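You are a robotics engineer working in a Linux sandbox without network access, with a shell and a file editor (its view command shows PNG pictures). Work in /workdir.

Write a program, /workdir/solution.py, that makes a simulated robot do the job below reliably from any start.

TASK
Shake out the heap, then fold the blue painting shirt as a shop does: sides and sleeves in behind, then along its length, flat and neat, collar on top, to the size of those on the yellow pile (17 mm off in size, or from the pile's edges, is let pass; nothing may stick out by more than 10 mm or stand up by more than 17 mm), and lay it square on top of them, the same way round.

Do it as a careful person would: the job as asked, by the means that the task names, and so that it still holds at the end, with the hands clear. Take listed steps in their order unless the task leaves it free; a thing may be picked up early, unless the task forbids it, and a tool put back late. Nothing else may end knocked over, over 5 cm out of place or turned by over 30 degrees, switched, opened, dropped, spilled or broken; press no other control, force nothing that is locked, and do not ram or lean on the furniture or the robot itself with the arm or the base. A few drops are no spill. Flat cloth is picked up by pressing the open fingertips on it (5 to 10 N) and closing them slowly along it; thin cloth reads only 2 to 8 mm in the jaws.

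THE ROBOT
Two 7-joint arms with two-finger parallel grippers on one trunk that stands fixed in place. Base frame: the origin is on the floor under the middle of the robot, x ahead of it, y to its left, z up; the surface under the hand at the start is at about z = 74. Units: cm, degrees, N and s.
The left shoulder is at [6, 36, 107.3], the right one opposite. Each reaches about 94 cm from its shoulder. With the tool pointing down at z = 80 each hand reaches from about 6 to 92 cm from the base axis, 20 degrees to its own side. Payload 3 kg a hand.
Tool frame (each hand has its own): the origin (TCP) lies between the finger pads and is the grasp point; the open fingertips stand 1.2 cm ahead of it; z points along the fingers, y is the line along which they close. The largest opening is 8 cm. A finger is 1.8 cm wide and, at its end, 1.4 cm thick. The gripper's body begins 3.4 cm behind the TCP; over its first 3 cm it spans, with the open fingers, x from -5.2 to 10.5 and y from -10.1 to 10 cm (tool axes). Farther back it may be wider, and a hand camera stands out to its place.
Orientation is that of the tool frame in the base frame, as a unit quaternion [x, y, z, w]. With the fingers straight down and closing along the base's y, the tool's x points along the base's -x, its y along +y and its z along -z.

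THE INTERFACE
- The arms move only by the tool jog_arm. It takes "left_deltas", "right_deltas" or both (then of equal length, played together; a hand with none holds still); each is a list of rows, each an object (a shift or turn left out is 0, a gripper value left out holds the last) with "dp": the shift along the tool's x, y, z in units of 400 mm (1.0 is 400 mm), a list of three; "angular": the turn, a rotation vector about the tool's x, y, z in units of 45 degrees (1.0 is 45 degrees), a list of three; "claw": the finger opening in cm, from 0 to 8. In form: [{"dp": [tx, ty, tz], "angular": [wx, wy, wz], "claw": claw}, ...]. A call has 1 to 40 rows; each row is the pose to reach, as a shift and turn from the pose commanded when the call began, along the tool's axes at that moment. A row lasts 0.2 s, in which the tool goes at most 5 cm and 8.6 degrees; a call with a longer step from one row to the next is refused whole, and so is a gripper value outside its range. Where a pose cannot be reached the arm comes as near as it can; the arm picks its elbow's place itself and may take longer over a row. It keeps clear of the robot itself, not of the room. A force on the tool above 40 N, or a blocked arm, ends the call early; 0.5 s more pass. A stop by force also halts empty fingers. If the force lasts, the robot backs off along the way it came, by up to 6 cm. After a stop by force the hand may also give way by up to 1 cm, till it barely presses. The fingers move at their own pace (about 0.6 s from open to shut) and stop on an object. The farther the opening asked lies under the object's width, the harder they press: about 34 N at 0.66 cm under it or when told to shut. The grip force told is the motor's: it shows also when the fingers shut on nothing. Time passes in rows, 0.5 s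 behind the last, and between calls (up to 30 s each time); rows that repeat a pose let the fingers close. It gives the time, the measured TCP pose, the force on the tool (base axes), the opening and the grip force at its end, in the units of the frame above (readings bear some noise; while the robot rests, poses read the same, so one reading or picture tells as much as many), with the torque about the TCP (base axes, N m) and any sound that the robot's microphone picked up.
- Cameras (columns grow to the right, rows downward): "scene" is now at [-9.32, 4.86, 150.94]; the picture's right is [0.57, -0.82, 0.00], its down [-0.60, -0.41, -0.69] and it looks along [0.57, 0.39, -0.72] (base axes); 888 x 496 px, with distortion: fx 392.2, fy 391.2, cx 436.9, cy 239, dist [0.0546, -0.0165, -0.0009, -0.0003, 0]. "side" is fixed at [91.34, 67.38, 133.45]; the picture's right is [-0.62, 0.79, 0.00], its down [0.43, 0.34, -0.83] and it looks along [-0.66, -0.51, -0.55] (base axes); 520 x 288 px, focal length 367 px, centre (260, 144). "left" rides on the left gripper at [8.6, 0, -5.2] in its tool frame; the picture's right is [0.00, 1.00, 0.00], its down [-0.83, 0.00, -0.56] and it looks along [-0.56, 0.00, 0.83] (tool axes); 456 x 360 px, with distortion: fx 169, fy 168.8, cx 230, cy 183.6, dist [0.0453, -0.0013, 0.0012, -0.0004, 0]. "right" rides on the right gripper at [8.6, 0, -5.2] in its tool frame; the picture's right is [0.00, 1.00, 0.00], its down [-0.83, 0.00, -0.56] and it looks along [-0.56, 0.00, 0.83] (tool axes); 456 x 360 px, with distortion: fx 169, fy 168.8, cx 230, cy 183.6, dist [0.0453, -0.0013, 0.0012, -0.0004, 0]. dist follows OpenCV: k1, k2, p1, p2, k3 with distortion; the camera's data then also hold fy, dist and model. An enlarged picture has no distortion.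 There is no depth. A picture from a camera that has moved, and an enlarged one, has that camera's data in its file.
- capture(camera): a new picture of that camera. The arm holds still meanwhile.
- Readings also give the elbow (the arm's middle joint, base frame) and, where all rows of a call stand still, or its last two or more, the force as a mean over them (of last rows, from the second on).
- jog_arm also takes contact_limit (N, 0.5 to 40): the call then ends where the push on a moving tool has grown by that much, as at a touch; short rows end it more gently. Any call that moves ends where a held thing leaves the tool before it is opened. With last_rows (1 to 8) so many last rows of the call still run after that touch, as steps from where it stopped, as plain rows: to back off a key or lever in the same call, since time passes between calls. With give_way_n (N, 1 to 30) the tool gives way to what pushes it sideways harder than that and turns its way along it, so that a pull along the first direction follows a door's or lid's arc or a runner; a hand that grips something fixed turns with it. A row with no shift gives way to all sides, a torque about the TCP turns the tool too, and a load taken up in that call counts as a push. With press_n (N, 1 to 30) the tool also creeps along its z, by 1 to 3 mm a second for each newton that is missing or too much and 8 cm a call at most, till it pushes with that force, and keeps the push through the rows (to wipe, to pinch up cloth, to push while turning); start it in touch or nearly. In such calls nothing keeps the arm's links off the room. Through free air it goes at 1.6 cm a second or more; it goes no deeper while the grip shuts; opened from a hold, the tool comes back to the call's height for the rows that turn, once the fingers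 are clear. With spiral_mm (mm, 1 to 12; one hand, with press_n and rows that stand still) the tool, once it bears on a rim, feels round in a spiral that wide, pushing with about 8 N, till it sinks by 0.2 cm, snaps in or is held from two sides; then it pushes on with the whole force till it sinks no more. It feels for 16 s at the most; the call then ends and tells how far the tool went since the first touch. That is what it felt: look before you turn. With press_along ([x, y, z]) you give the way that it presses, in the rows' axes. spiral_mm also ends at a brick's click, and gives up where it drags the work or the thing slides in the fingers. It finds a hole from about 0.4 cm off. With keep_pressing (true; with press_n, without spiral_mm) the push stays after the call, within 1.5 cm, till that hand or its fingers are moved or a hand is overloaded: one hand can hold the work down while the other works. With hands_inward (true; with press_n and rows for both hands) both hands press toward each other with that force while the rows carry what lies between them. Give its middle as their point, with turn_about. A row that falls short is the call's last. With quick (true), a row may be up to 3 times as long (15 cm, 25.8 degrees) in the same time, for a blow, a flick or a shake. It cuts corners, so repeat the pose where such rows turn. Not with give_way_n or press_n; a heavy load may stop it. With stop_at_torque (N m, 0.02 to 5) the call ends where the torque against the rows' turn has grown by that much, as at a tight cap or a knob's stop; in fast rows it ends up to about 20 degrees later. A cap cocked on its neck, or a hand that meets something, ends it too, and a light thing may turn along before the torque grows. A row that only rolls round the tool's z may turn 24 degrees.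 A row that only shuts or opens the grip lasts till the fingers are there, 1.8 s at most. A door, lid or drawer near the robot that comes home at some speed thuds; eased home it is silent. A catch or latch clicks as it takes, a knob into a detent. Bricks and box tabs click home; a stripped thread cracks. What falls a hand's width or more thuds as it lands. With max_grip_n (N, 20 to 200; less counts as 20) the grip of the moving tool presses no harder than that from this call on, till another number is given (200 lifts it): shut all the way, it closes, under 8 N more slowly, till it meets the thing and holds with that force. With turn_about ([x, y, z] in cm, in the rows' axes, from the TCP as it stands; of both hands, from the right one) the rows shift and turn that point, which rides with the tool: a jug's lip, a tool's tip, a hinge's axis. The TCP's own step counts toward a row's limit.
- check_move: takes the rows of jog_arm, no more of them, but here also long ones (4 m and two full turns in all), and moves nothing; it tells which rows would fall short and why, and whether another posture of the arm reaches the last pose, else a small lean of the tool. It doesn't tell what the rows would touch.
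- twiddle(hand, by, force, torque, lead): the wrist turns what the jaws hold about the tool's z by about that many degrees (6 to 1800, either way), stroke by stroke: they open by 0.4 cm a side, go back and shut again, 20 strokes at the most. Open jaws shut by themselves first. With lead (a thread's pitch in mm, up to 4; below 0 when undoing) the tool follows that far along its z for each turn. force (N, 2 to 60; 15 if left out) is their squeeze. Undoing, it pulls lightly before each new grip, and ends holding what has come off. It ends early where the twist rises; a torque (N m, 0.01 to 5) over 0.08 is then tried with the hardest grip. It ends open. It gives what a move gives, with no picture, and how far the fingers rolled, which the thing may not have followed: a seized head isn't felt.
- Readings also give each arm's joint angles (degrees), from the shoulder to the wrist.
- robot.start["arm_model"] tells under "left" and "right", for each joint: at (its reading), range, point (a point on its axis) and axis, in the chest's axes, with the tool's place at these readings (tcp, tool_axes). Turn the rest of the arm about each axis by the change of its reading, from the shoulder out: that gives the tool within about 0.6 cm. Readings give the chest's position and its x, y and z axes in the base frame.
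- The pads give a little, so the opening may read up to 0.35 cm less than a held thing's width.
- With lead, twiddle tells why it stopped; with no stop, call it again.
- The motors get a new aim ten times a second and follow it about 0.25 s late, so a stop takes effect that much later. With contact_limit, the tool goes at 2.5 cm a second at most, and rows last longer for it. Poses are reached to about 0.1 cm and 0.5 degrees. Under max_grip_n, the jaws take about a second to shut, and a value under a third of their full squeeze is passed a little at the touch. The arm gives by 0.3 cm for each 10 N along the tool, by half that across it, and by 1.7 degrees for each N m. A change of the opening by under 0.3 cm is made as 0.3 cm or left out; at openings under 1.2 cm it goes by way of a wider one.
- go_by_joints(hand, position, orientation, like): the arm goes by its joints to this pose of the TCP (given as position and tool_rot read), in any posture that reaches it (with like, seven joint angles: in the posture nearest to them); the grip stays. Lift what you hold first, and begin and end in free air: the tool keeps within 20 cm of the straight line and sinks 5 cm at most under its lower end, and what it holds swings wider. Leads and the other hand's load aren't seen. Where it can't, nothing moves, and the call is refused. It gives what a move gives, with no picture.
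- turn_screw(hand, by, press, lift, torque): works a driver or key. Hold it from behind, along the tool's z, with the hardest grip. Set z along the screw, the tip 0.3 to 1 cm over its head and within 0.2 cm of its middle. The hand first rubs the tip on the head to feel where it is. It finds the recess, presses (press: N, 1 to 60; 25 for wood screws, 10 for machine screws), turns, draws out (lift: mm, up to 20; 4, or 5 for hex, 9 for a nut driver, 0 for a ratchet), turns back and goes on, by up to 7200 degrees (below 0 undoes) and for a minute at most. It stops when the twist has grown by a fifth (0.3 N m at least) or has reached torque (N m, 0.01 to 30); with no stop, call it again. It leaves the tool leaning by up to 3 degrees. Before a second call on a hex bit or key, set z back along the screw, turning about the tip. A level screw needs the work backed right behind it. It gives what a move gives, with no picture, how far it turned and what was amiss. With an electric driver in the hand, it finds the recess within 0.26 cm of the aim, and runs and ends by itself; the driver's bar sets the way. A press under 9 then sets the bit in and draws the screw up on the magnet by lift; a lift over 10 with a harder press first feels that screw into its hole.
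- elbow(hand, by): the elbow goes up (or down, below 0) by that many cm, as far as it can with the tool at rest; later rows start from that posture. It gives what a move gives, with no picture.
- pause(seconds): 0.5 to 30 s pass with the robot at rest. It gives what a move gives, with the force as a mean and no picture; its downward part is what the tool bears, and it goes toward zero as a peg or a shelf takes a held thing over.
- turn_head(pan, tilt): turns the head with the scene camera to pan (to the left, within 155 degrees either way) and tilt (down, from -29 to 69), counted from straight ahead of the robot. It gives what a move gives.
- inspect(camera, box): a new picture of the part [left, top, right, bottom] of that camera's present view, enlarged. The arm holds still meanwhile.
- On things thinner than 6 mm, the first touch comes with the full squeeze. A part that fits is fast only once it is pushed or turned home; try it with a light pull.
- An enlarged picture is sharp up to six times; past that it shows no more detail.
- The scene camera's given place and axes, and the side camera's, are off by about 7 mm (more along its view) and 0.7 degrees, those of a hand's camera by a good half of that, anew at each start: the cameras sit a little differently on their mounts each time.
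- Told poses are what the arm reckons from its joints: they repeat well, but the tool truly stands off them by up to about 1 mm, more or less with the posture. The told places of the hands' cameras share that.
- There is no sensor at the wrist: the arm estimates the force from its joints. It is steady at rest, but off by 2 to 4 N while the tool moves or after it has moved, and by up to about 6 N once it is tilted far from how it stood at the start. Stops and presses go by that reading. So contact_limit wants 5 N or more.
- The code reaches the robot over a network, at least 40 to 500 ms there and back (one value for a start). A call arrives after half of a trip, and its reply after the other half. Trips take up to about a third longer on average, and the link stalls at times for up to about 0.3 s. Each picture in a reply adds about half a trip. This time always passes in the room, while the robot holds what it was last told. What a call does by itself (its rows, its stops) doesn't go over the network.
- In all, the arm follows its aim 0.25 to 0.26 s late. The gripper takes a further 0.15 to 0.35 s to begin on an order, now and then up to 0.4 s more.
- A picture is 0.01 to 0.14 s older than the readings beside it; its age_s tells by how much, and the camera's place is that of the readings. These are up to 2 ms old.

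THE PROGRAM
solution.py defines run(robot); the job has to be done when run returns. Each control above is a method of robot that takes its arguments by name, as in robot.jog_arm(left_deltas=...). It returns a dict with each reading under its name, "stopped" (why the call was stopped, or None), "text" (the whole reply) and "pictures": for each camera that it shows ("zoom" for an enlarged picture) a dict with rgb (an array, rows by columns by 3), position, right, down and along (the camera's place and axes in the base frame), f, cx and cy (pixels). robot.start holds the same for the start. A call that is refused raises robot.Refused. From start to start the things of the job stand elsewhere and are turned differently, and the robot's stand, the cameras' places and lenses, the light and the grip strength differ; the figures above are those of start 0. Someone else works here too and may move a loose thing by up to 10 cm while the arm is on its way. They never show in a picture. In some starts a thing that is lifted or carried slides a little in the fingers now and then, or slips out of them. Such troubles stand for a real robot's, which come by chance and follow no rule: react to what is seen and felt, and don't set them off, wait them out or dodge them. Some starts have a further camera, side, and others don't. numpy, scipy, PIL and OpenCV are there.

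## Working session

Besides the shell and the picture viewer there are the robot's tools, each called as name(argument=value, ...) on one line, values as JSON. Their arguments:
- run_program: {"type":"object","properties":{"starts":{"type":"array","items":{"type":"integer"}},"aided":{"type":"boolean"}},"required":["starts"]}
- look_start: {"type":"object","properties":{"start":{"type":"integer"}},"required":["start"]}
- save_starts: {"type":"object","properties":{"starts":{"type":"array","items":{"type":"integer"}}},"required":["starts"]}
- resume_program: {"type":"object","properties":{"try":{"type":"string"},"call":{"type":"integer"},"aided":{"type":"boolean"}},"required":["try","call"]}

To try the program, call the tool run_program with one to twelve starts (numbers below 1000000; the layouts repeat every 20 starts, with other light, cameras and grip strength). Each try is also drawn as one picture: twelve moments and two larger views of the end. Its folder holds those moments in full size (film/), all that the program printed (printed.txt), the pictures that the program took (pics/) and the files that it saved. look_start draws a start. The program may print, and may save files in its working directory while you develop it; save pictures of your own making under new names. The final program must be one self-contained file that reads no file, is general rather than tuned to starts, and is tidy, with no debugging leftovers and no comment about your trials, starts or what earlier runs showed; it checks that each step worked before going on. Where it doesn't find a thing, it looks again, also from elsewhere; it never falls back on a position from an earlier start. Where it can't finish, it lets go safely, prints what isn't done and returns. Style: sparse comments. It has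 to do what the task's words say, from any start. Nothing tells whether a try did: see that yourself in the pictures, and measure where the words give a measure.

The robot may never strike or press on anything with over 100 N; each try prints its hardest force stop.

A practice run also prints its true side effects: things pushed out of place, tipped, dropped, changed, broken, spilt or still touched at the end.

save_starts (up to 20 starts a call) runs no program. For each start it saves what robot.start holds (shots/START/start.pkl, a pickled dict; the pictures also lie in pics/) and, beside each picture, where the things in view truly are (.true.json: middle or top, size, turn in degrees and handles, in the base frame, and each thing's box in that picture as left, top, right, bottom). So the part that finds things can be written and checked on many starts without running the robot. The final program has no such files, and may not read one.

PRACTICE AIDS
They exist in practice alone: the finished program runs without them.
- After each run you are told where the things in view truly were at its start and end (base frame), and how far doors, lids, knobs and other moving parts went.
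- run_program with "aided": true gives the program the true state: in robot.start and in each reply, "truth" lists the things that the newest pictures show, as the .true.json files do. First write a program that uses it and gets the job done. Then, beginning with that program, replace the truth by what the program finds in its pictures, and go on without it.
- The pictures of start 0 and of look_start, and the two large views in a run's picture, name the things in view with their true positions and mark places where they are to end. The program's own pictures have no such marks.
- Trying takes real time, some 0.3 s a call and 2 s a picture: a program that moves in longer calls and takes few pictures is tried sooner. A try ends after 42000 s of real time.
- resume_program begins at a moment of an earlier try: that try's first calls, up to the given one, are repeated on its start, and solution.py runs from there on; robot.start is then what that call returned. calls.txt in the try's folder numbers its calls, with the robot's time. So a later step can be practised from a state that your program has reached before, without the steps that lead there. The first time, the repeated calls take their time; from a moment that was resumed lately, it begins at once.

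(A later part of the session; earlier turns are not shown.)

View /workdir/dev/v.jpg

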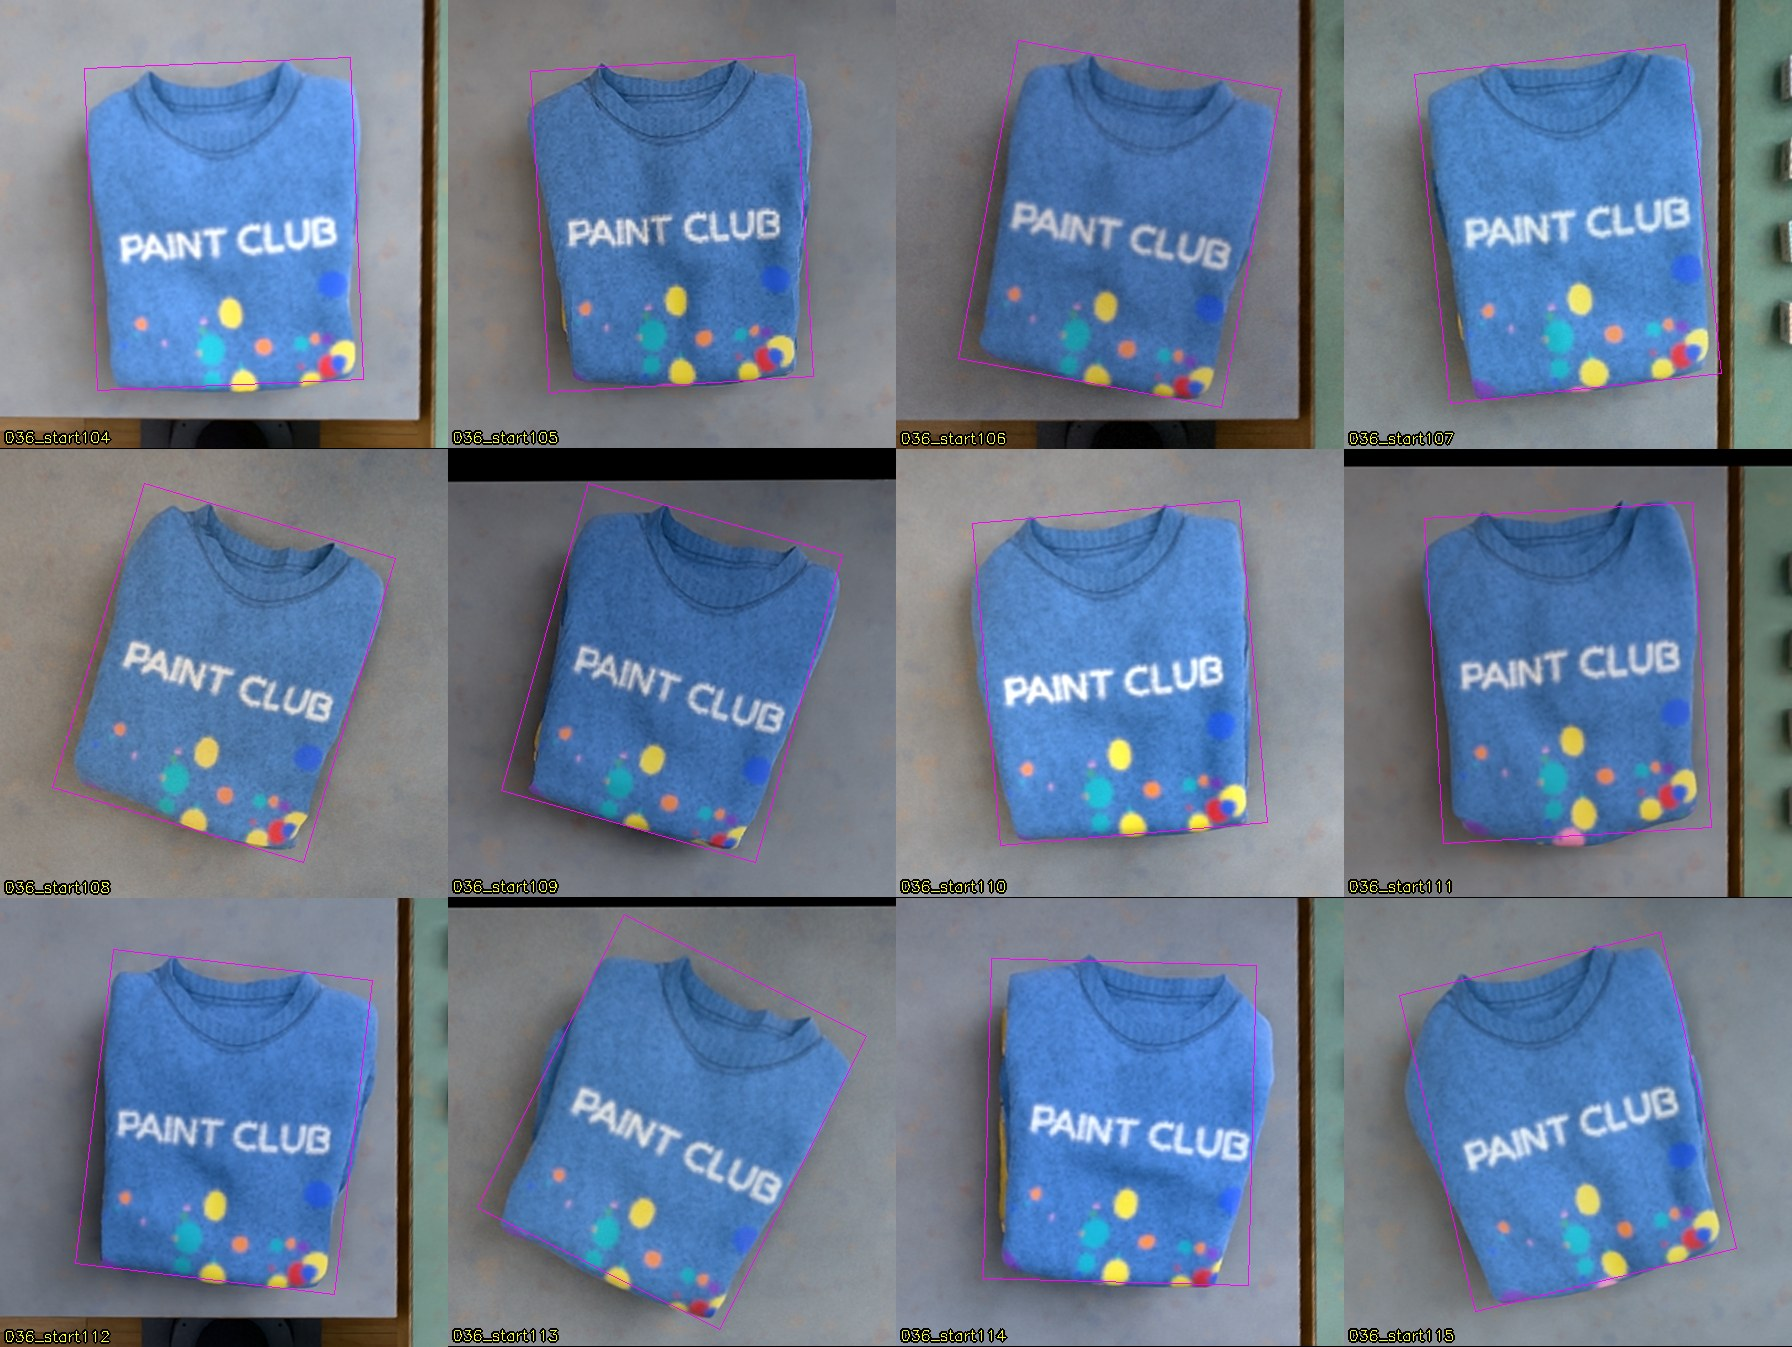

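```bash
cd /workdir; ls; ls src; wc -l solution.py; md5sum solution.py /tmp/clean.py; ls runs 2>/dev/null | tail -20; df -h /workdir | tail -1
```

```text
dev
keep
pics
runs
shots
solution.py
src
start0
a_head.py
b_vision.py
build.sh
c_motion.py
d_job.py
ed.py
faces.py
faces2.py
fc.py
fin.py
keep.sh
lg.sh
mock2.py
mock3.py
pol.py
seq.py
t1.py
t10.py
t11.py
t12.py
t13.py
t14.py
t15.py
t16.py
t17.py
t18.py
t19.py
t2.py
t20.py
t21.py
t22.py
t23.py
t24.py
t25.py
t26.py
t3.py
t4.py
t5.py
t6.py
t7.py
t8.py
t9.py
tc.py
tf.py
tr.py
tv.py
v.py
y_68.py
y_all.py
y_back.py
y_drag.py
y_e.py
y_pat.py
y_pin.py
y_place.py
y_res.py
y_t.py
y_v.py
z.py
z_dev.py
1101 solution.py
c2c25f1e39baaccc507158de72062773  solution.py
c2c25f1e39baaccc507158de72062773  /tmp/clean.py
034_start61
034_start80
034_start88
034_start97
035_start63
035_start65
035_start73
035_start78
036_start104
036_start105
036_start106
036_start107
036_start108
036_start109
036_start110
036_start111
036_start112
036_start113
036_start114
036_start115
/dev/vda        252G  2.6G   79G   4% /
```

```bash
cd /workdir; sed -n 1,420p solution.py
```

```text
"""Shakes out the blue shirt, folds it like the yellow ones and lays it on their pile.

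Lengths are in cm and angles in degrees, in the base frame. A hand's pose is the array
[x, y, z, yaw, lean_x, lean_y, opening]: at yaw 0 the fingers close along y and the camera is
toward -x; the lean points where the fingers point, and its length is their tilt.
"""
from contextlib import suppress
from functools import cached_property
from itertools import cycle, product

import cv2
import numpy as np
from scipy import ndimage as ndi
from scipy.spatial.transform import Rotation

TABLE = 74.0
TIME_LIMIT = 1800
TIME_TO_REFOLD = 450
HANDS = ('left', 'right')
SHOULDER = {'left': np.array([6, 36, 107.3]), 'right': np.array([6, -36, 107.3])}
DOWN = Rotation.from_quat([0, 1, 0, 0])
HAND_CAMERA = np.array([8.6, 0, -5.2])
HAND_HULL = np.array([[10.4, 2, -3.9], [10.4, -2, -3.9], [3, 10, -3.7], [3, -10, -3.7],
                      [-3, 10, -3.7], [-3, -10, -3.7], [-5.2, 0, -3.4]])
ELBOW_UP = [0, 0, 0, 120, 0, 60, 0]
PARK = np.array([60., -28, 100, 20, 0, 0, 8])
WORK_AREA = np.array([60., 42])
SPREAD = 2.25  # by this much the folded strip widens when it is lifted and laid again
CELL = 0.2
GRID = np.stack(np.meshgrid(np.arange(24, 104, CELL), np.arange(-24, 92, CELL), indexing='ij'), -1)


class Setback(Exception):
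    """A step did not come out as planned."""


class OutOfReach(Setback):
    """No planned grip can be taken."""


def unit(angle):
    return np.array([np.cos(np.radians(angle)), np.sin(np.radians(angle))])


def axes_of(angle):
    return np.array([unit(angle), unit(angle + 90)])


def heading(vector):
    return np.degrees(np.arctan2(vector[1], vector[0]))


def near(angle, middle, period=360):
    return (angle - middle + period / 2) % period - period / 2 + middle


def norm(vector):
    return np.linalg.norm(vector, axis=-1)


def peak(points, score):
    return points[np.argmax(score)]


# ---------------------------------------------------------------- seeing

def project(picture, points):
    offset = points - np.asarray(picture['position'])
    depth = offset @ picture['along']
    x, y = (offset @ picture[axis] / np.maximum(depth, 1e-3) for axis in ('right', 'down'))
    k1, k2, p1, p2, k3 = picture.get('dist', np.zeros(5))
    r2 = np.minimum(x * x + y * y, 4)
    gain = 1 + r2 * (k1 + r2 * (k2 + r2 * k3))
    x, y = (x * gain + 2 * p1 * x * y + p2 * (r2 + 2 * x * x),
            y * gain + 2 * p2 * x * y + p1 * (r2 + 2 * y * y))
    pixels = np.stack([picture['f'] * x + picture['cx'],
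                       picture.get('fy', picture['f']) * y + picture['cy']], -1)
    return np.where(depth[..., None] > 0, pixels, -9).astype(np.float32)


def from_above(picture, height, grid=GRID):
    """Log colours of a level plane, and where the picture shows it."""
    pixels = project(picture, np.dstack([grid, np.full(grid.shape[:2], height)]))
    seen = ((pixels >= 0) & (pixels <= np.array(picture['rgb'].shape[1::-1]) - 1)).all(-1)
    rgb = cv2.GaussianBlur(picture['rgb'], (0, 0), 0.7)
    rgb = cv2.remap(rgb, pixels, None, cv2.INTER_LINEAR, borderMode=cv2.BORDER_REPLICATE)
    return np.log(rgb.astype(np.float32) + 8), seen


def balanced(colours, where):
    """Log colours relative to the grey of the table."""
    grey = where & (np.ptp(colours, axis=-1) < 0.3)
    return colours - np.median(colours[grey if grey.any() else where], axis=0)


def patches(mask):
    labels, count = ndi.label(mask)
    sizes = np.bincount(labels.ravel(), minlength=count + 1)
    sizes[0] = 0
    return labels, sizes


def count_spots(cloth):
    return int((patches(ndi.binary_fill_holes(cloth) & ~cloth)[1] >= 4).sum())


def find_table_front(picture):
    colours, seen = from_above(picture, TABLE)
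    other = norm(balanced(colours, seen & (GRID[..., 0] > 45))) > 0.35
    beyond = ((other & seen).sum(1) > 0.7 * seen.sum(1)) & (GRID[:, 0, 0] < 45)
    if not beyond.any():
        raise Setback('the front edge of the table is not in view')
    return GRID[beyond, 0, 0].max()


def find_cloth(picture, colour, front, height=TABLE + 0.3, least=60):
    """The largest blue or yellow cloth on the table, or None if its area is under the least."""
    colours, seen = from_above(picture, height)
    on_table = seen & (GRID[..., 0] > front + 0.5)
    if not on_table.any():
        return None
    colours = balanced(colours, on_table)
    red, green, blue = np.moveaxis(colours, -1, 0)
    if colour == 'blue':
        plain = seen & (blue - red > 0.38) & (blue > green) & (blue > np.where(on_table, -1.7, -0.6))
    else:
        plain = on_table & (red - blue > 0.42) & (red - green < 0.3) & (red > -0.9)
    labels, sizes = patches(ndi.binary_opening(plain, iterations=2))
    if sizes.max() * CELL ** 2 < least:
        return None
    body = labels == sizes.argmax()
    # Printed spots on the rim belong to the cloth.
    labels, sizes = patches(on_table & ~plain & (np.ptp(colours, axis=-1) > 0.25) & (colours.max(-1) > -0.5))
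    spots = (sizes * CELL ** 2 < 9)[labels] & (labels > 0)
    whole = ndi.binary_closing(body | spots | plain & ndi.binary_dilation(body, iterations=3))
    whole = ndi.binary_fill_holes(ndi.binary_propagation(body, mask=ndi.binary_opening(whole) | body))
    return Shape(picture, whole, whole & plain, seen)


class Shape:
    """A cloth seen from above; its outline runs counter-clockwise in even steps."""
    STEP = 0.25

    def __init__(self, picture, mask, plain, seen):
        self.picture, self.mask, self.plain = picture, mask, plain
        self.points = GRID[mask]
        self.centre = self.points.mean(0)
        self.cut_off = (ndi.binary_dilation(mask, iterations=2) & ~seen & (GRID[..., 0] > 36)).any()
        contour = max(cv2.findContours(mask.astype(np.uint8), cv2.RETR_EXTERNAL, cv2.CHAIN_APPROX_NONE)[0], key=len)
        line = ndi.gaussian_filter1d(GRID[contour[:, 0, 1], contour[:, 0, 0]], 1, axis=0, mode='wrap')
        if cv2.contourArea(line.astype(np.float32), True) < 0:
            line = line[::-1]
        line = np.vstack([line, line[:1]])
        run = np.r_[0, np.cumsum(norm(np.diff(line, axis=0)))]
        line = np.stack([np.interp(np.arange(0, run[-1], self.STEP), run, c) for c in line.T], -1)
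        tangent = np.roll(line, -3, 0) - np.roll(line, 3, 0)
        self.normal = tangent[:, ::-1] * [1, -1] / np.maximum(norm(tangent), 1e-6)[:, None]
        self.outline = line + self.normal * CELL / 2

    def covers(self, points):
        cells = np.round((points - GRID[0, 0]) / CELL).astype(int)
        cells = np.clip(cells, 0, np.array(self.mask.shape) - 1)
        return self.mask[cells[..., 0], cells[..., 1]]

    def rim(self, inside, way):
        """Where a line from a point of the cloth leaves it for good."""
        line = inside + np.arange(0, 40, 0.1)[:, None] * way
        hits = np.nonzero(self.covers(line))[0]
        if not len(hits):
            raise Setback('the shirt does not lie as expected')
        return line[hits[-1]]

    def farthest(self, way):
        return peak(self.outline, self.outline @ way)

    def bulk(self, points):
        """The area of cloth close around each point; it is least at a sharp tip."""
        return np.array([(norm(self.points - point) < 3).sum() for point in points]) * CELL ** 2

    def face_up(self):
        return count_spots(self.plain) >= 4

    def is_oblong(self):
        _, sides, _ = cv2.minAreaRect(self.outline.astype(np.float32))
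        return min(sides) < 27 and len(self.points) * CELL ** 2 > 0.83 * np.prod(sides)

    def creases(self):
        """The places that are shaded by a crease or a seam."""
        light = from_above(self.picture, TABLE + 0.3)[0].mean(-1)
        inner = ndi.binary_erosion(self.plain, iterations=2).astype(float)
        wide, close = (ndi.gaussian_filter(light * inner, size) / (ndi.gaussian_filter(inner, size) + 1e-3)
                       for size in (8, 1.5))
        return GRID[inner * (wide - close) > 0.1]

    def side(self, facing):
        """The straight side that faces about this way: a point on it and the way it truly faces."""
        for _ in range(2):
            out = unit(facing)
            points = self.outline[(self.normal @ out > 0.92) & ((self.outline - self.centre) @ out > 0)]
            if len(points) < 20:
                raise Setback('the cloth has no straight side')
            line = cv2.fitLine(points.astype(np.float32), cv2.DIST_HUBER, 0.2, 0.01, 0.01).ravel()
            facing = near(heading(line) + 90, facing, 180)
        return line[2:].astype(float), facing


class Collar:
    """Two points of an outline taken as the corners of the collar, with the shoulders beside them."""

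    def __init__(self, shape, first, last):
        self.picture = shape.picture
        line = np.roll(shape.outline, -first, 0)
        count = (last - first) % len(line)
        a, b = line[0], line[count]
        width = norm(b - a)
        self.middle, self.facing = (a + b) / 2, heading(b - a) - 90
        up, across = unit(self.facing), unit(self.facing + 90)
        depth = (a - line[:count + 1]) @ up
        bow = np.sin(np.linspace(0, np.pi, count + 1)) ** 0.7
        dip = depth @ bow / (bow @ bow)
        self.back = self.middle - up * dip
        self.misfit = ((width - 9.6) / 1.1) ** 2 + ((dip - 1.3) / 0.5) ** 2 + np.mean((depth - dip * bow) ** 2) / 0.03
        behind = self.middle - np.array([[4, 0], [8, 0], [8, 5], [8, -5], [12, 0]]) @ [up, across]
        self.misfit += 10 * (~shape.covers(behind)).sum()
        self.width, self.shoulders = width, []
        for flank, out in ((line[:-45:-1], -across), (line[count:count + 44], across)):
            end = 14
            while end < 34 and self.bulge(flank[5:end + 3]) < 0.6:
                end += 1
            way = (flank[end] - flank[5]) / norm(flank[end] - flank[5])
            slope = heading([way @ out, -way @ up])
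            step = (self.middle - flank[8]) @ up
            self.misfit += ((slope - 24) / 14) ** 2 + ((step - 1.4) / 0.7) ** 2
            self.shoulders.append(flank[:end] - 1.2 * (up * (way @ out) - out * (way @ up)))

    def holds(self, most):
        """A point inside each shoulder seam, the right one at most this far out, and their distance when taut."""
        right, left = self.shoulders[0][:int(most / Shape.STEP)], self.shoulders[1]
        return right[-1], left[-1], self.width - 0.8 + 0.87 * (norm(right[-1] - right[0]) + norm(left[-1] - left[0]))

    @cached_property
    def face_up(self):
        """Whether the deep seam of the front neckline shows, as a dark line that can be followed round."""
        turn, out = np.meshgrid(np.radians(np.linspace(-72, 72, 40)), np.arange(-1.6, 1.6, 0.08), indexing='ij')
        local = np.dstack([-1.7 - (4.6 + out) * np.cos(turn), (5.4 + out) * np.sin(turn)])
        colours, _ = from_above(self.picture, TABLE + 0.4, self.middle + local @ axes_of(self.facing))
        light = ndi.gaussian_filter(colours.mean(-1), (1, 0.5))
        dark = np.clip((np.minimum(light[:, :-10], light[:, 10:]) - light[:, 5:-5]) / 0.08, 0, 1)
        trail = np.zeros(dark.shape[1])
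        for row in dark:
            trail = ndi.maximum_filter1d(trail, 3) + row
        return trail.max() / len(dark) > 0.46

    def local(self, points):
        return (points - self.middle) @ axes_of(self.facing).T

    @staticmethod
    def bulge(line):
        return np.abs((line - line[0]) @ unit(heading(line[-1] - line[0]) + 90)).max()


def find_collar(shape, misfit):
    """The outline's best collar, or None; one that shows the neckline may fit less well."""
    before, after = np.roll(shape.normal, 3, 0), np.roll(shape.normal, -3, 0)
    bend = np.arctan2(before[:, 0] * after[:, 1] - before[:, 1] * after[:, 0], (before * after).sum(1))
    corners = np.nonzero((bend > 0.35) & (bend == ndi.maximum_filter1d(bend, 9, mode='wrap')))[0]
    collars = [Collar(shape, first, last) for first, last in product(corners, corners)
               if 7.5 < (last - first) % len(bend) * shape.STEP < 14]
    found = [(collar.misfit - 6 * collar.face_up, collar) for collar in collars
             if collar.misfit < misfit + 2 and (collar.misfit < misfit or collar.face_up)]
    return min(found, key=lambda option: option[0])[1] if found else None


def largest_step(points):
    """The largest step in the sides of a folded shirt, from its points along and across the pile."""
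    rows = np.round((points[:, 0] - points[:, 0].min()) / 0.4).astype(int)
    steps = [0]
    for side in (-1, 1):
        edge = ndi.maximum(side * points[:, 1], rows, np.arange(rows.max() + 1))
        edge = ndi.grey_closing(np.pad(edge, (0, 9)), 9)[10:]
        steps.extend((edge[:-8] - 2 * edge[4:-4] + edge[8:])[edge[8:] > 6])
    return max(steps)


class Pile:
    """The top yellow shirt; `facing` points from its fold to its collar."""

    def __init__(self, shape, top):
        self.top = top
        self.hull = cv2.convexHull(shape.outline.astype(np.float32))
        _, (a, b), angle = cv2.minAreaRect(self.hull)
        facing = angle if a > b else angle + 90
        facing = (shape.side(facing - 90)[1] + shape.side(facing + 90)[1]) / 2
        printed = GRID[ndi.binary_erosion(shape.mask, iterations=3) & ~shape.plain]
        if len(printed) and (printed.mean(0) - shape.centre) @ unit(facing) > 0:
            facing += 180
        self.facing = near(facing, 0)
        axes = axes_of(self.facing)
        along, across = ((shape.outline - shape.centre) @ axes.T).T
        left, right = (np.median(across[(np.abs(along) < 8) & (side * across > 0)]) for side in (1, -1))
        self.length, self.width = np.ptp(along), left - right + 0.2
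        self.centre = shape.centre + np.array([along.min() + along.max(), left + right]) / 2 @ axes

    def at(self, along, across):
        return self.centre + along * unit(self.facing) + across * unit(self.facing + 90)

    def distance(self, point):
        return -cv2.pointPolygonTest(self.hull, (float(point[0]), float(point[1])), True)


# ---------------------------------------------------------------- moving

def attitude(pose):
    yaw, lean_x, lean_y = np.radians(pose[3:6])
    return Rotation.from_rotvec([lean_y, -lean_x, 0]) * Rotation.from_rotvec([0, 0, yaw]) * DOWN


def tips_at(point, height, yaw, lean=(0, 0), opening=0.0):
    """The pose that has the fingertips around a point, with their lowest edge at this height."""
    pose = np.r_[point, 0, yaw, lean, opening].astype(float)
    axes = attitude(pose).as_matrix()
    pose[:2] -= 0.9 * axes[:2, 2]
    pose[2] = height + np.abs(axes[2]) @ (0.9, opening / 2 + 1.4, 1.2)
    return pose


def fingertips(pose):
    return pose[:2] + 0.9 * attitude(pose).apply([0, 0, 1])[:2]


def shifted(pose, way=(0, 0), up=0.0, opening=None):
    pose = pose + np.r_[way, up, 0, 0, 0, 0]
    if opening is not None:
        pose[6] = opening
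    return pose


def stretch(hand, pose):
    """Distance from shoulder to wrist; the arm is straight at about 71.7."""
    axis = attitude(pose).apply([0, 0, 1])
    arm = pose[:3] - 21 * axis - SHOULDER[hand]
    return np.hypot(norm(arm - (arm @ axis) * axis) - 8.8, arm @ axis)


def outward(hand, point):
    return heading(point[:2] - SHOULDER[hand][:2])


def easy_yaw(hand, point):
    """The yaw in the middle of the wrist's range."""
    return outward(hand, point) + (30 if hand == 'right' else -30)


def turn_between(a, b):
    return abs(b[3] - a[3]) + norm(b[4:6] - a[4:6])


class Arms:
    """Moves the hands in step through keys: dicts of a pose per hand and, if wanted, a 'step' per row."""

    def __init__(self, robot):
        self.robot = robot
        self.pose = {hand: np.r_[np.zeros(6), robot.start[hand + '_grip_width']] for hand in HANDS}
        self.read(robot.start)

    def read(self, reply):
        self.state = reply
        for hand in HANDS:
            turn = Rotation.from_quat(reply[hand + '_tool_rot'])
            axis = turn.apply([0, 0, 1])
            lean = np.degrees(np.arctan2(norm(axis[:2]), -axis[2])) * unit(heading(axis))
            yaw = -(attitude(np.r_[0, 0, 0, 0, lean]).inv() * turn).as_rotvec(degrees=True)[2]
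            old = self.pose[hand]
            self.pose[hand] = np.r_[reply[hand + '_position'], near(yaw, old[3]), lean, old[6]]

    def grip(self, hand):
        return self.state[hand + '_grip_width']

    def holds(self, hand):
        return self.pose[hand][6] == 0 and self.grip(hand) > 0.08

    def trace(self, keys, coarse=False):
        paths = {hand: [self.pose[hand]] for hand in HANDS if any(hand in key for key in keys)}
        for key in keys if paths else ():
            step, turn = (30, 45) if coarse else (key.get('step', 4.6), 8.4)
            legs = [(path, key.get(hand, path[-1])) for hand, path in paths.items()]
            count = max(int(max(norm(end[:3] - path[-1][:3]) / step, turn_between(path[-1], end) / turn)) + 1
                        for path, end in legs)
            for path, end in legs:
                leg = np.linspace(path[-1], end, count + 1)[1:]
                leg[:, 6] = end[6]
                path.extend(leg)
        return {hand: path[1:] for hand, path in paths.items()}

    def rows(self, paths):
        calls = {}
        for hand, path in paths.items():
            start = self.pose[hand]
            back, opening, turn = attitude(start).inv(), start[6], np.zeros(3)
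            rows = calls[hand + '_deltas'] = []
            for pose in path:
                short = (back * attitude(pose)).as_rotvec(degrees=True)
                turn = min(short, short * (1 - 360 / max(norm(short), 1e-6)), key=lambda way: norm(way - turn))
                rows.append({'dp': (back.apply(pose[:3] - start[:3]) / 40).tolist(), 'angular': (turn / 45).tolist()})
                if pose[6] != opening:
                    opening = rows[-1]['claw'] = float(pose[6])
        return calls

    def reaches(self, keys):
        paths = {hand: path[:40] for hand, path in self.trace(keys, coarse=True).items()}
        return 'every row is in reach' in self.robot.check_move(**self.rows(paths))['text']

    def jog(self, paths, **options):
        try:
            reply = self.robot.jog_arm(**self.rows(paths), **options)
        except self.robot.Refused as refusal:
            raise Setback(f'a move was refused: {refusal}') from refusal
        for hand, path in paths.items():
            self.pose[hand] = path[-1]
        self.read(reply)
```

```bash
cd /workdir; sed -n 420,780p solution.py
```

```text
        self.read(reply)
        if reply['stopped']:
            raise Setback(f"a move was stopped: {reply['stopped']}")

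    def move(self, *keys, holding=(), exact=True):
        paths = self.trace(keys)
        while any(paths.values()):
            count = max(1, min(sum(turn_between(self.pose[hand], pose) < 165 for pose in path[:40])
                               for hand, path in paths.items()))
            self.jog({hand: path[:count] for hand, path in paths.items()})
            for hand, path in paths.items():
                if exact and norm(self.pose[hand][:3] - path[count - 1][:3]) > 1.5:
                    raise Setback(f'the {hand} hand fell short')
            paths = {hand: path[count:] for hand, path in paths.items()}
        self.check(holding)

    def check(self, hands):
        for hand in hands:
            if not self.holds(hand):
                raise Setback(f'the {hand} hand has no hold of the cloth')

    def shake(self, hands, depth, times):
        paths = {hand: [shifted(self.pose[hand], up=-depth), self.pose[hand]] * times + [self.pose[hand]] * 2
                 for hand in hands}
        self.jog(paths, quick=True)
        self.check(hands)

    def pull_taut(self, most):
        """Moves the left hand away from the right one until the cloth pulls; returns their distance."""
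        apart = fingertips(self.pose['left']) - fingertips(self.pose['right'])
        way, start = unit(heading(apart)), self.pose['left']
        path = [shifted(start, way * more) for more in np.arange(0.5, most - norm(apart), 0.5)[:40]]
        if path:
            with suppress(Setback):
                self.jog({'left': path}, contact_limit=5)
        self.check(HANDS)
        return norm(fingertips(self.pose['left']) - fingertips(self.pose['right'])) - 1

    def pinch(self, hands, force, creep=np.zeros(2), wait=1):
        """Presses the open fingertips on the cloth and, after some rows, shuts them; creep keeps one in place."""
        count = int((max(self.pose[hand][6] for hand in hands) - 1.2) / 0.5)
        paths = {}
        for hand in hands:
            pose = self.pose[hand]
            openings = [*[pose[6]] * wait, *np.linspace(pose[6], 1.2, count + 1), 0]
            paths[hand] = [shifted(pose, creep * (pose[6] - max(opening, 0.6)) / 2, 0, opening) for opening in openings]
        try:
            self.jog(paths, press_n=force)
        except Setback:
            if max(map(self.grip, hands)) > 2.5:
                raise
        # A thick ridge or a row that falls short can end the call before the jaws are shut.
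        ajar = [hand for hand in hands if self.grip(hand) > 0.85]
        for hand in ajar:
            self.pose[hand][6] = self.grip(hand)
        self.move({hand: shifted(self.pose[hand], opening=0) for hand in ajar}, holding=hands)

    def release(self, hands, sweep=np.zeros(2), opening=4.0, rise=8):
        """Opens, strokes the pinched ridge flat and rises."""
        low = {}
        for hand in hands:
            pose = self.pose[hand]
            low[hand] = shifted(pose, up=abs(attitude(pose).as_matrix()[2, 1]) * opening / 2, opening=opening)
        try:
            self.move(low, *({hand: shifted(low[hand], sweep * part, up) for hand in hands}
                             for part, up in ((0.5, 0), (1, 0), (1, rise))))
        except Setback:
            self.move({hand: shifted(self.pose[hand], up=rise, opening=opening) for hand in hands}, exact=False)

    def settle(self, hand, pose):
        """Goes to a pose by the joints if the arm has not got there, or only in a twisted posture."""
        joints = self.state[hand + '_joint angles']
        if abs(joints[2]) > 60 or abs(joints[4]) > 90 or norm(self.pose[hand][:3] - pose[:3]) > 1.5:
            with suppress(self.robot.Refused):
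                reply = self.robot.go_by_joints(hand=hand, position=pose[:3].tolist(), like=ELBOW_UP,
                                                orientation=attitude(pose).as_quat().tolist())
                self.pose[hand] = pose
                self.read(reply)


# ---------------------------------------------------------------- the job

class Job:
    def __init__(self, robot):
        self.robot = robot
        self.arms = Arms(robot)
        self.camera_error = np.zeros(2)
        self.front = self.pile = None
        self.setbacks = self.restarts = 0
        self.guesses = cycle((0, -40, 40))

    # ---- room around the hands

    def surface(self, point, margin=0.0):
        return self.pile.top if self.pile and self.pile.distance(point) < margin else TABLE

    def clearance(self, pose):
        return min(point[2] - self.surface(point, 0.3) for point in pose[:3] + attitude(pose).apply(HAND_HULL))

    def has_footing(self, pose):
        """Whether both fingers come down beside the pile, or both on it."""
        half = (pose[6] / 2 + 0.7) * unit(pose[3] + 90)
        gaps = [self.pile.distance(fingertips(pose) + side * half) for side in (-1, 1)]
        return min(gaps) > 1.3 or max(gaps) < 0

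    def carry(self, hand, point, height, yaw, lean=(0, 0)):
        """A pose for the closed hand, leaning as far as reach needs and high enough to touch nothing."""
        for extra in range(0, 70, 3):
            pose = tips_at(point, height, yaw, lean + extra * unit(outward(hand, point)))
            if stretch(hand, pose) < 70.2:
                break
        return shifted(pose, up=max(0, 0.5 - self.clearance(pose)))

    def grips(self, hand, point, yaw, opening, tilt=0, twists=(0, -15, 15, -30, 30)):
        """Poses that pinch at a point, best first; the hand tilts only about the line it closes along."""
        found = []
        for twist in twists:
            for limit, lean in product((70.7, 71.4), sorted(range(-34, 28), key=lambda lean: abs(lean - tilt))):
                pose = tips_at(point, self.surface(point) + 0.3, yaw + twist, lean * unit(yaw + twist), opening)
                if stretch(hand, pose) < limit and self.clearance(pose) > 0 and self.has_footing(pose):
                    found.append((abs(twist) + abs(lean - tilt) + 15 * limit, pose))
                    break
        return [pose for _, pose in sorted(found, key=lambda option: option[0])]

    def descend(self, plans, gap=0.7):
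        """Brings the open hands down on the grips of the first plan that is in reach; returns its rest."""
        for grips, rest in plans:
            low = {hand: pose - np.r_[attitude(pose).apply([0, 0, gap]), 0, 0, 0, 0] for hand, pose in grips.items()}
            # The right hand gets under the left forearm before that comes down.
            high = {hand: shifted(pose, up=24 if hand == 'left' and len(low) > 1 else 7) for hand, pose in low.items()}
            for hand, pose in high.items():
                while stretch(hand, pose) > 71:
                    pose[:2] -= unit(outward(hand, pose))
            if self.arms.reaches([high, low, grips, *rest]):
                self.arms.move(high, low)
                return rest
        raise OutOfReach('the hands cannot reach the next grip')

    def withdraw(self):
        """Takes the empty hands up and out of each other's way."""
        left, right = (self.arms.pose[hand] for hand in HANDS)
        key = {'left': shifted(left, up=max(0, 96 - left[2]), opening=8)}
        if norm(right[:3] - PARK[:3]) > 3:
            key['right'] = shifted(right, (PARK[:2] - right[:2]) / 4, max(0, 88 - right[2]), 8)
        while stretch('left', key['left']) > 70.5:
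            key['left'][:2] -= unit(outward('left', left))
        return key

    # ---- looking

    def look(self, point, height=48, yaw=0):
        """An enlarged picture by the left hand from above a point, with the right hand parked."""
        pose = np.r_[point, TABLE + height, yaw, -19 * unit(yaw), 8].astype(float)
        pose[:3] -= attitude(pose).apply(HAND_CAMERA)
        while stretch('left', pose) > 70:
            pose[:2] -= 0.5 * unit(outward('left', pose))
        self.arms.move(self.withdraw(), {'left': pose, 'right': PARK}, exact=False)
        self.arms.settle('right', PARK)
        self.arms.settle('left', pose)
        return self.corrected(self.robot.inspect(camera='left', box=[88, 8, 372, 232])['pictures']['zoom'])

    def corrected(self, picture):
        shift = self.camera_error @ [picture['right'], picture['down']]
        return dict(picture, position=np.asarray(picture['position']) + shift)

    def survey(self):
        """Finds the table's edge, the offset of the hand camera and the pile."""
        self.robot.turn_head(pan=28, tilt=40)
        self.camera_error = np.zeros(2)
        turned, straight = (self.look(WORK_AREA - (3, 0), yaw=yaw) for yaw in (-180, 0))
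        heaps = [find_cloth(picture, 'blue', find_table_front(straight), TABLE + 2) for picture in (turned, straight)]
        if all(heaps) and norm(heaps[0].centre - heaps[1].centre) < 2.5:
            error = (heaps[0].centre - heaps[1].centre) / 2
            self.camera_error = np.linalg.solve(np.array([straight['right'], straight['down']])[:, :2].T, error)
        self.front = find_table_front(self.corrected(straight))
        self.see_pile()

    def see_pile(self):
        centre, top, least = None, TABLE + 4, 60
        if self.pile:
            centre, top, least = self.pile.centre, self.pile.top, 0.6 * self.pile.length * self.pile.width
        for _ in range(3):
            if centre is None:
                centre = self.search('yellow', top)
            picture = self.look(centre, 36)
            shape = find_cloth(picture, 'yellow', self.front, top - 2, least)
            centre = shape and shape.centre
            if shape and not shape.cut_off:
                top = self.pile.top if self.pile else self.feel_height(centre)
                self.pile = Pile(find_cloth(picture, 'yellow', self.front, top - 2) or shape, top)
                return
        raise Setback('the yellow pile is not in view')

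    def feel_height(self, point):
        above = shifted(self.carry('left', point, TABLE + 10, 0), opening=3)
        self.arms.move({'left': above})
        with suppress(Setback):
            self.arms.jog({'left': [shifted(above, up=-down) for down in np.arange(0.3, 9.5, 0.3)]}, contact_limit=7)
        return TABLE + 10 - (above[2] - self.arms.pose['left'][2])

    def search(self, colour, height=TABLE + 0.3):
        """The rough place of a cloth from wide pictures, taken from elsewhere if need be."""
        for point in (None, WORK_AREA - (0, 25), WORK_AREA + (5, 20)):
            if point is not None:
                self.look(point)
            for camera in ('left', 'scene'):
                shape = find_cloth(self.robot.capture(camera=camera)['pictures'][camera], colour, self.front, height)
                if shape:
                    return (shape.points.min(0) + shape.points.max(0)) / 2
        raise Setback(f'the {colour} cloth is not in view')

    def see_shirt(self, point=WORK_AREA):
        for _ in range(3):
            picture = self.look(point)
            shirt = find_cloth(picture, 'blue', self.front)
            if shirt and not shirt.cut_off:
                break
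            point = self.search('blue')
        if not shirt:
            raise Setback('the blue shirt is not in view')
        if self.pile_moved(picture, 4):
            with suppress(Setback):
                self.see_pile()
        if self.pile.distance(shirt.centre) < 0:
            return find_cloth(picture, 'blue', self.front, self.pile.top + 1.5) or shirt
        return shirt

    def pile_moved(self, picture, margin):
        yellow = find_cloth(picture, 'yellow', self.front, self.pile.top - 2, least=25)
        return yellow and max(map(self.pile.distance, yellow.outline)) > margin

    # ---- shaking out

    def tip_grips(self, hand, shirt, tip, period=180):
        """Grips across a tip of the cloth; after a setback they lie deeper and are turned."""
        inward = heading(shirt.points[norm(shirt.points - tip) < 5].mean(0) - tip)
        point = tip + (1.5 + 0.7 * min(self.setbacks, 3)) * unit(inward)
        yaw = near(inward - 90 + 35 * (self.setbacks % 2), easy_yaw(hand, point), period)
        # Close to the shoulder an upright hand would be in line with the forearm.
        tilt = np.clip(2.5 * (43 - norm(point - SHOULDER[hand][:2])), 0, 22)
        tilt *= -np.sign(unit(yaw) @ unit(outward(hand, point)))
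        return self.grips(hand, point, yaw, 3.5, tilt, (0, -25, 25, -50, 50, -80, 80))

    def near_spot(self, inset, gap):
        """A place by the table's edge, as near to the right arm as the pile allows."""
        spot = np.array([self.front + inset, 23])
        while min(self.pile.distance(spot + (along, 0)) for along in (0, 6, 12)) < gap:
            spot[1] += 0.5
        return spot

    def trail(self, shirt, tip):
        """Shakes the shirt by one tip and drags it out, with that tip ending near the right arm."""
        grips = [grip for period in (360, 180) for grip in self.tip_grips('left', shirt, tip, period)[:4]]
        self.descend((({'left': grip}, []) for grip in grips), gap=1.6)
        self.arms.pinch(['left'], 9, wait=6)
        start, end = np.array([self.front + 23, 72]), self.near_spot(7, 7)
        self.arms.move({'left': shifted(self.arms.pose['left'], up=20)}, {'left': tips_at(start, TABLE + 56, 0)},
                       holding=['left'])
        self.arms.shake(['left'], 12, 3)
        self.arms.move(*({'left': tips_at(start + (end - start) * part, TABLE + height, 0, (-lean, 0)), 'step': 4}
                         for part, height, lean in ((0.03, 50, 0), (0.5, 23, 5), (1, 2, 16))), holding=['left'])
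        self.arms.release(['left'])

    def spread(self, shirt, *ends):
        """Shakes the shirt by two ends, pulled straight, and drags it down; returns where the ends lie."""
        def hold(point, height, way, slack=0):
            return {'right': self.carry('right', point, TABLE + height, 55, 12 * unit(55)),
                    'left': self.carry('left', point + (span - slack) * unit(way), TABLE + height, 0), 'step': 4.4}

        rights, lefts = (self.tip_grips(hand, shirt, end) for hand, end in zip(('right', 'left'), ends))
        self.descend(({'right': right, 'left': left}, []) for right, left in product(rights[:3], lefts[:2]))
        self.arms.pinch(HANDS, 9)
        span = norm(fingertips(self.arms.pose['left']) - fingertips(self.arms.pose['right']))
        way, end = heading(ends[1] - ends[0]), self.near_spot(5.5, 4)
        self.arms.move(hold(ends[0] + (0, 2), 13, way), hold(end + (20, -4), 43, 80), holding=HANDS)
        span = self.arms.pull_taut(50)
        self.arms.shake(HANDS, 12, 2)
        # The long drag unrolls edges that have curled under.
        self.arms.move(hold(end + (35, -8), 33, 78), hold(end + (30, -7), 17, 79), hold(end + (14, -2), 7, 84, 0.5),
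                       hold(end + (3, 0), 2.5, 89, 1), hold(end, 2, 90, 2.5), holding=HANDS)
        self.arms.release(HANDS)
        return end, end + (0, span)

    def free_rim(self, shirt):
        """The points of the outline where there is a level place to pinch."""
        gaps = np.array([self.pile.distance(point) for point in shirt.outline])
        return shirt.outline[(shirt.outline[:, 0] > self.front + 0.8) & ((gaps > 3) | (gaps < -1.5))]

    def sharp_tip(self, shirt, way):
        points = self.free_rim(shirt)
        return peak(points, points @ unit(way) - 0.6 * shirt.bulk(points)) if len(points) else shirt.centre

    def next_tips(self, shirt, collar, laid):
        """One tip to trail the shirt by, or two to spread it by.

        The aim is the wearer's left sleeve in the right hand and the opposite hem corner in the left:
        laid down from there, the collar lies face up and in reach of both hands.
        """
        points = self.free_rim(shirt)
        if self.setbacks > 1 or not len(points):
            inside = shirt.points[norm(shirt.points - shirt.centre) < 3 * (self.setbacks + 1)]
            return [peak(inside, inside @ unit(137 * self.setbacks)) if len(inside) else shirt.points[0]]
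        in_reach = norm(points - SHOULDER['right'][:2]) < 82
        if collar:
            up, across = collar.local(shirt.outline).T
            sleeve = peak(shirt.outline, across * (-1 if collar.face_up else 1) - 0.4 * np.abs(up + 13))
            if 19 < norm(sleeve - collar.middle) < 32:
                index = np.argmin(norm(points - sleeve))
                sleeve = points[index]
                corner = peak(points, norm(points - sleeve) * (norm(points - collar.middle) > 32))
                wide = in_reach[index] and corner[1] > sleeve[1] + 25 and norm(corner - sleeve) > 38
                return [sleeve, corner] if wide else [sleeve]
        if laid:
            right = peak(points, -norm(points - laid[0] + (0, 6)))
            corner, other = (peak(points, points @ unit(way)) for way in (40, -40))
            by_sleeves = abs(norm(corner - other) - 30) < 3.5 and abs(heading(corner - other) - 90) < 18
            if not by_sleeves or other[0] < laid[0][0] + 14 or laid[2] > 1:
                return [self.sharp_tip(shirt, next(self.guesses))]
            return [peak(points, -norm(points - laid[1] - (0, 6)))] if shirt.face_up() else [right, corner]
        apart = norm(points[:, None] - points) * in_reach[:, None] * (points[:, None, 1] < points[:, 1] - 15)
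        if apart.max() > 33:
            return list(points[list(np.unravel_index(apart.argmax(), apart.shape))])
        return [peak(points, 0.3 * norm(points - shirt.centre) - shirt.bulk(points))]

    def is_folded(self, shirt):
        return self.pile.distance(shirt.centre) < 0 or shirt.is_oblong() and shirt.face_up()

    def unfold(self, shirt):
        """Shakes a folded shirt out from the corner of its collar, then from the sleeve that this brings out."""
        facing = self.pile.facing if self.pile.distance(shirt.centre) < 0 else 4
        self.trail(shirt, shirt.rim(shirt.centre + 4.5 * unit(facing - 90), unit(facing)))
        shirt = self.see_shirt()
        tips = self.next_tips(shirt, None, None)
        if len(tips) == 2:
            self.spread(shirt, *tips)
            shirt = self.see_shirt()
            self.trail(shirt, self.sharp_tip(shirt, -22))

    # ---- laying out by the shoulders

    def shoulder_hold(self, span, point, height, way, apart=8):
        return {'right': self.carry('right', point, TABLE + height, way, apart * unit(way)),
                'left': self.carry('left', point + span * unit(way), TABLE + height, way - 180, -apart * unit(way))}

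    def shoulder_plans(self, collar, most):
        if not collar or not collar.face_up or abs(near(collar.facing, -25) + 25) > 65:
            return []
        if min(map(len, collar.shoulders)) * Shape.STEP < 4:
            return []
        right, left, span = collar.holds(most)
        way = near(heading(left - right), 90)
        high = np.array([self.front + 19.5, 49 - span])
        rest = [self.shoulder_hold(span, right, 8, way + np.clip(82 - way, -15, 15)),
                self.shoulder_hold(span, (right + high) / 2, 27, (way + 2 * 82) / 3),
                self.shoulder_hold(span, high, 47, 82)]
        return [({'right': r, 'left': l}, rest) for tilt in (6, 18)
                for r in self.grips('right', right, way, 4, tilt)[:3]
                for l in self.grips('left', left, way - 180, 4, tilt)[:1]]

    def collar_site(self, far):
        """Where the collar is to lie: as far as the right hand gets, or where it can take its shoulder again."""
```

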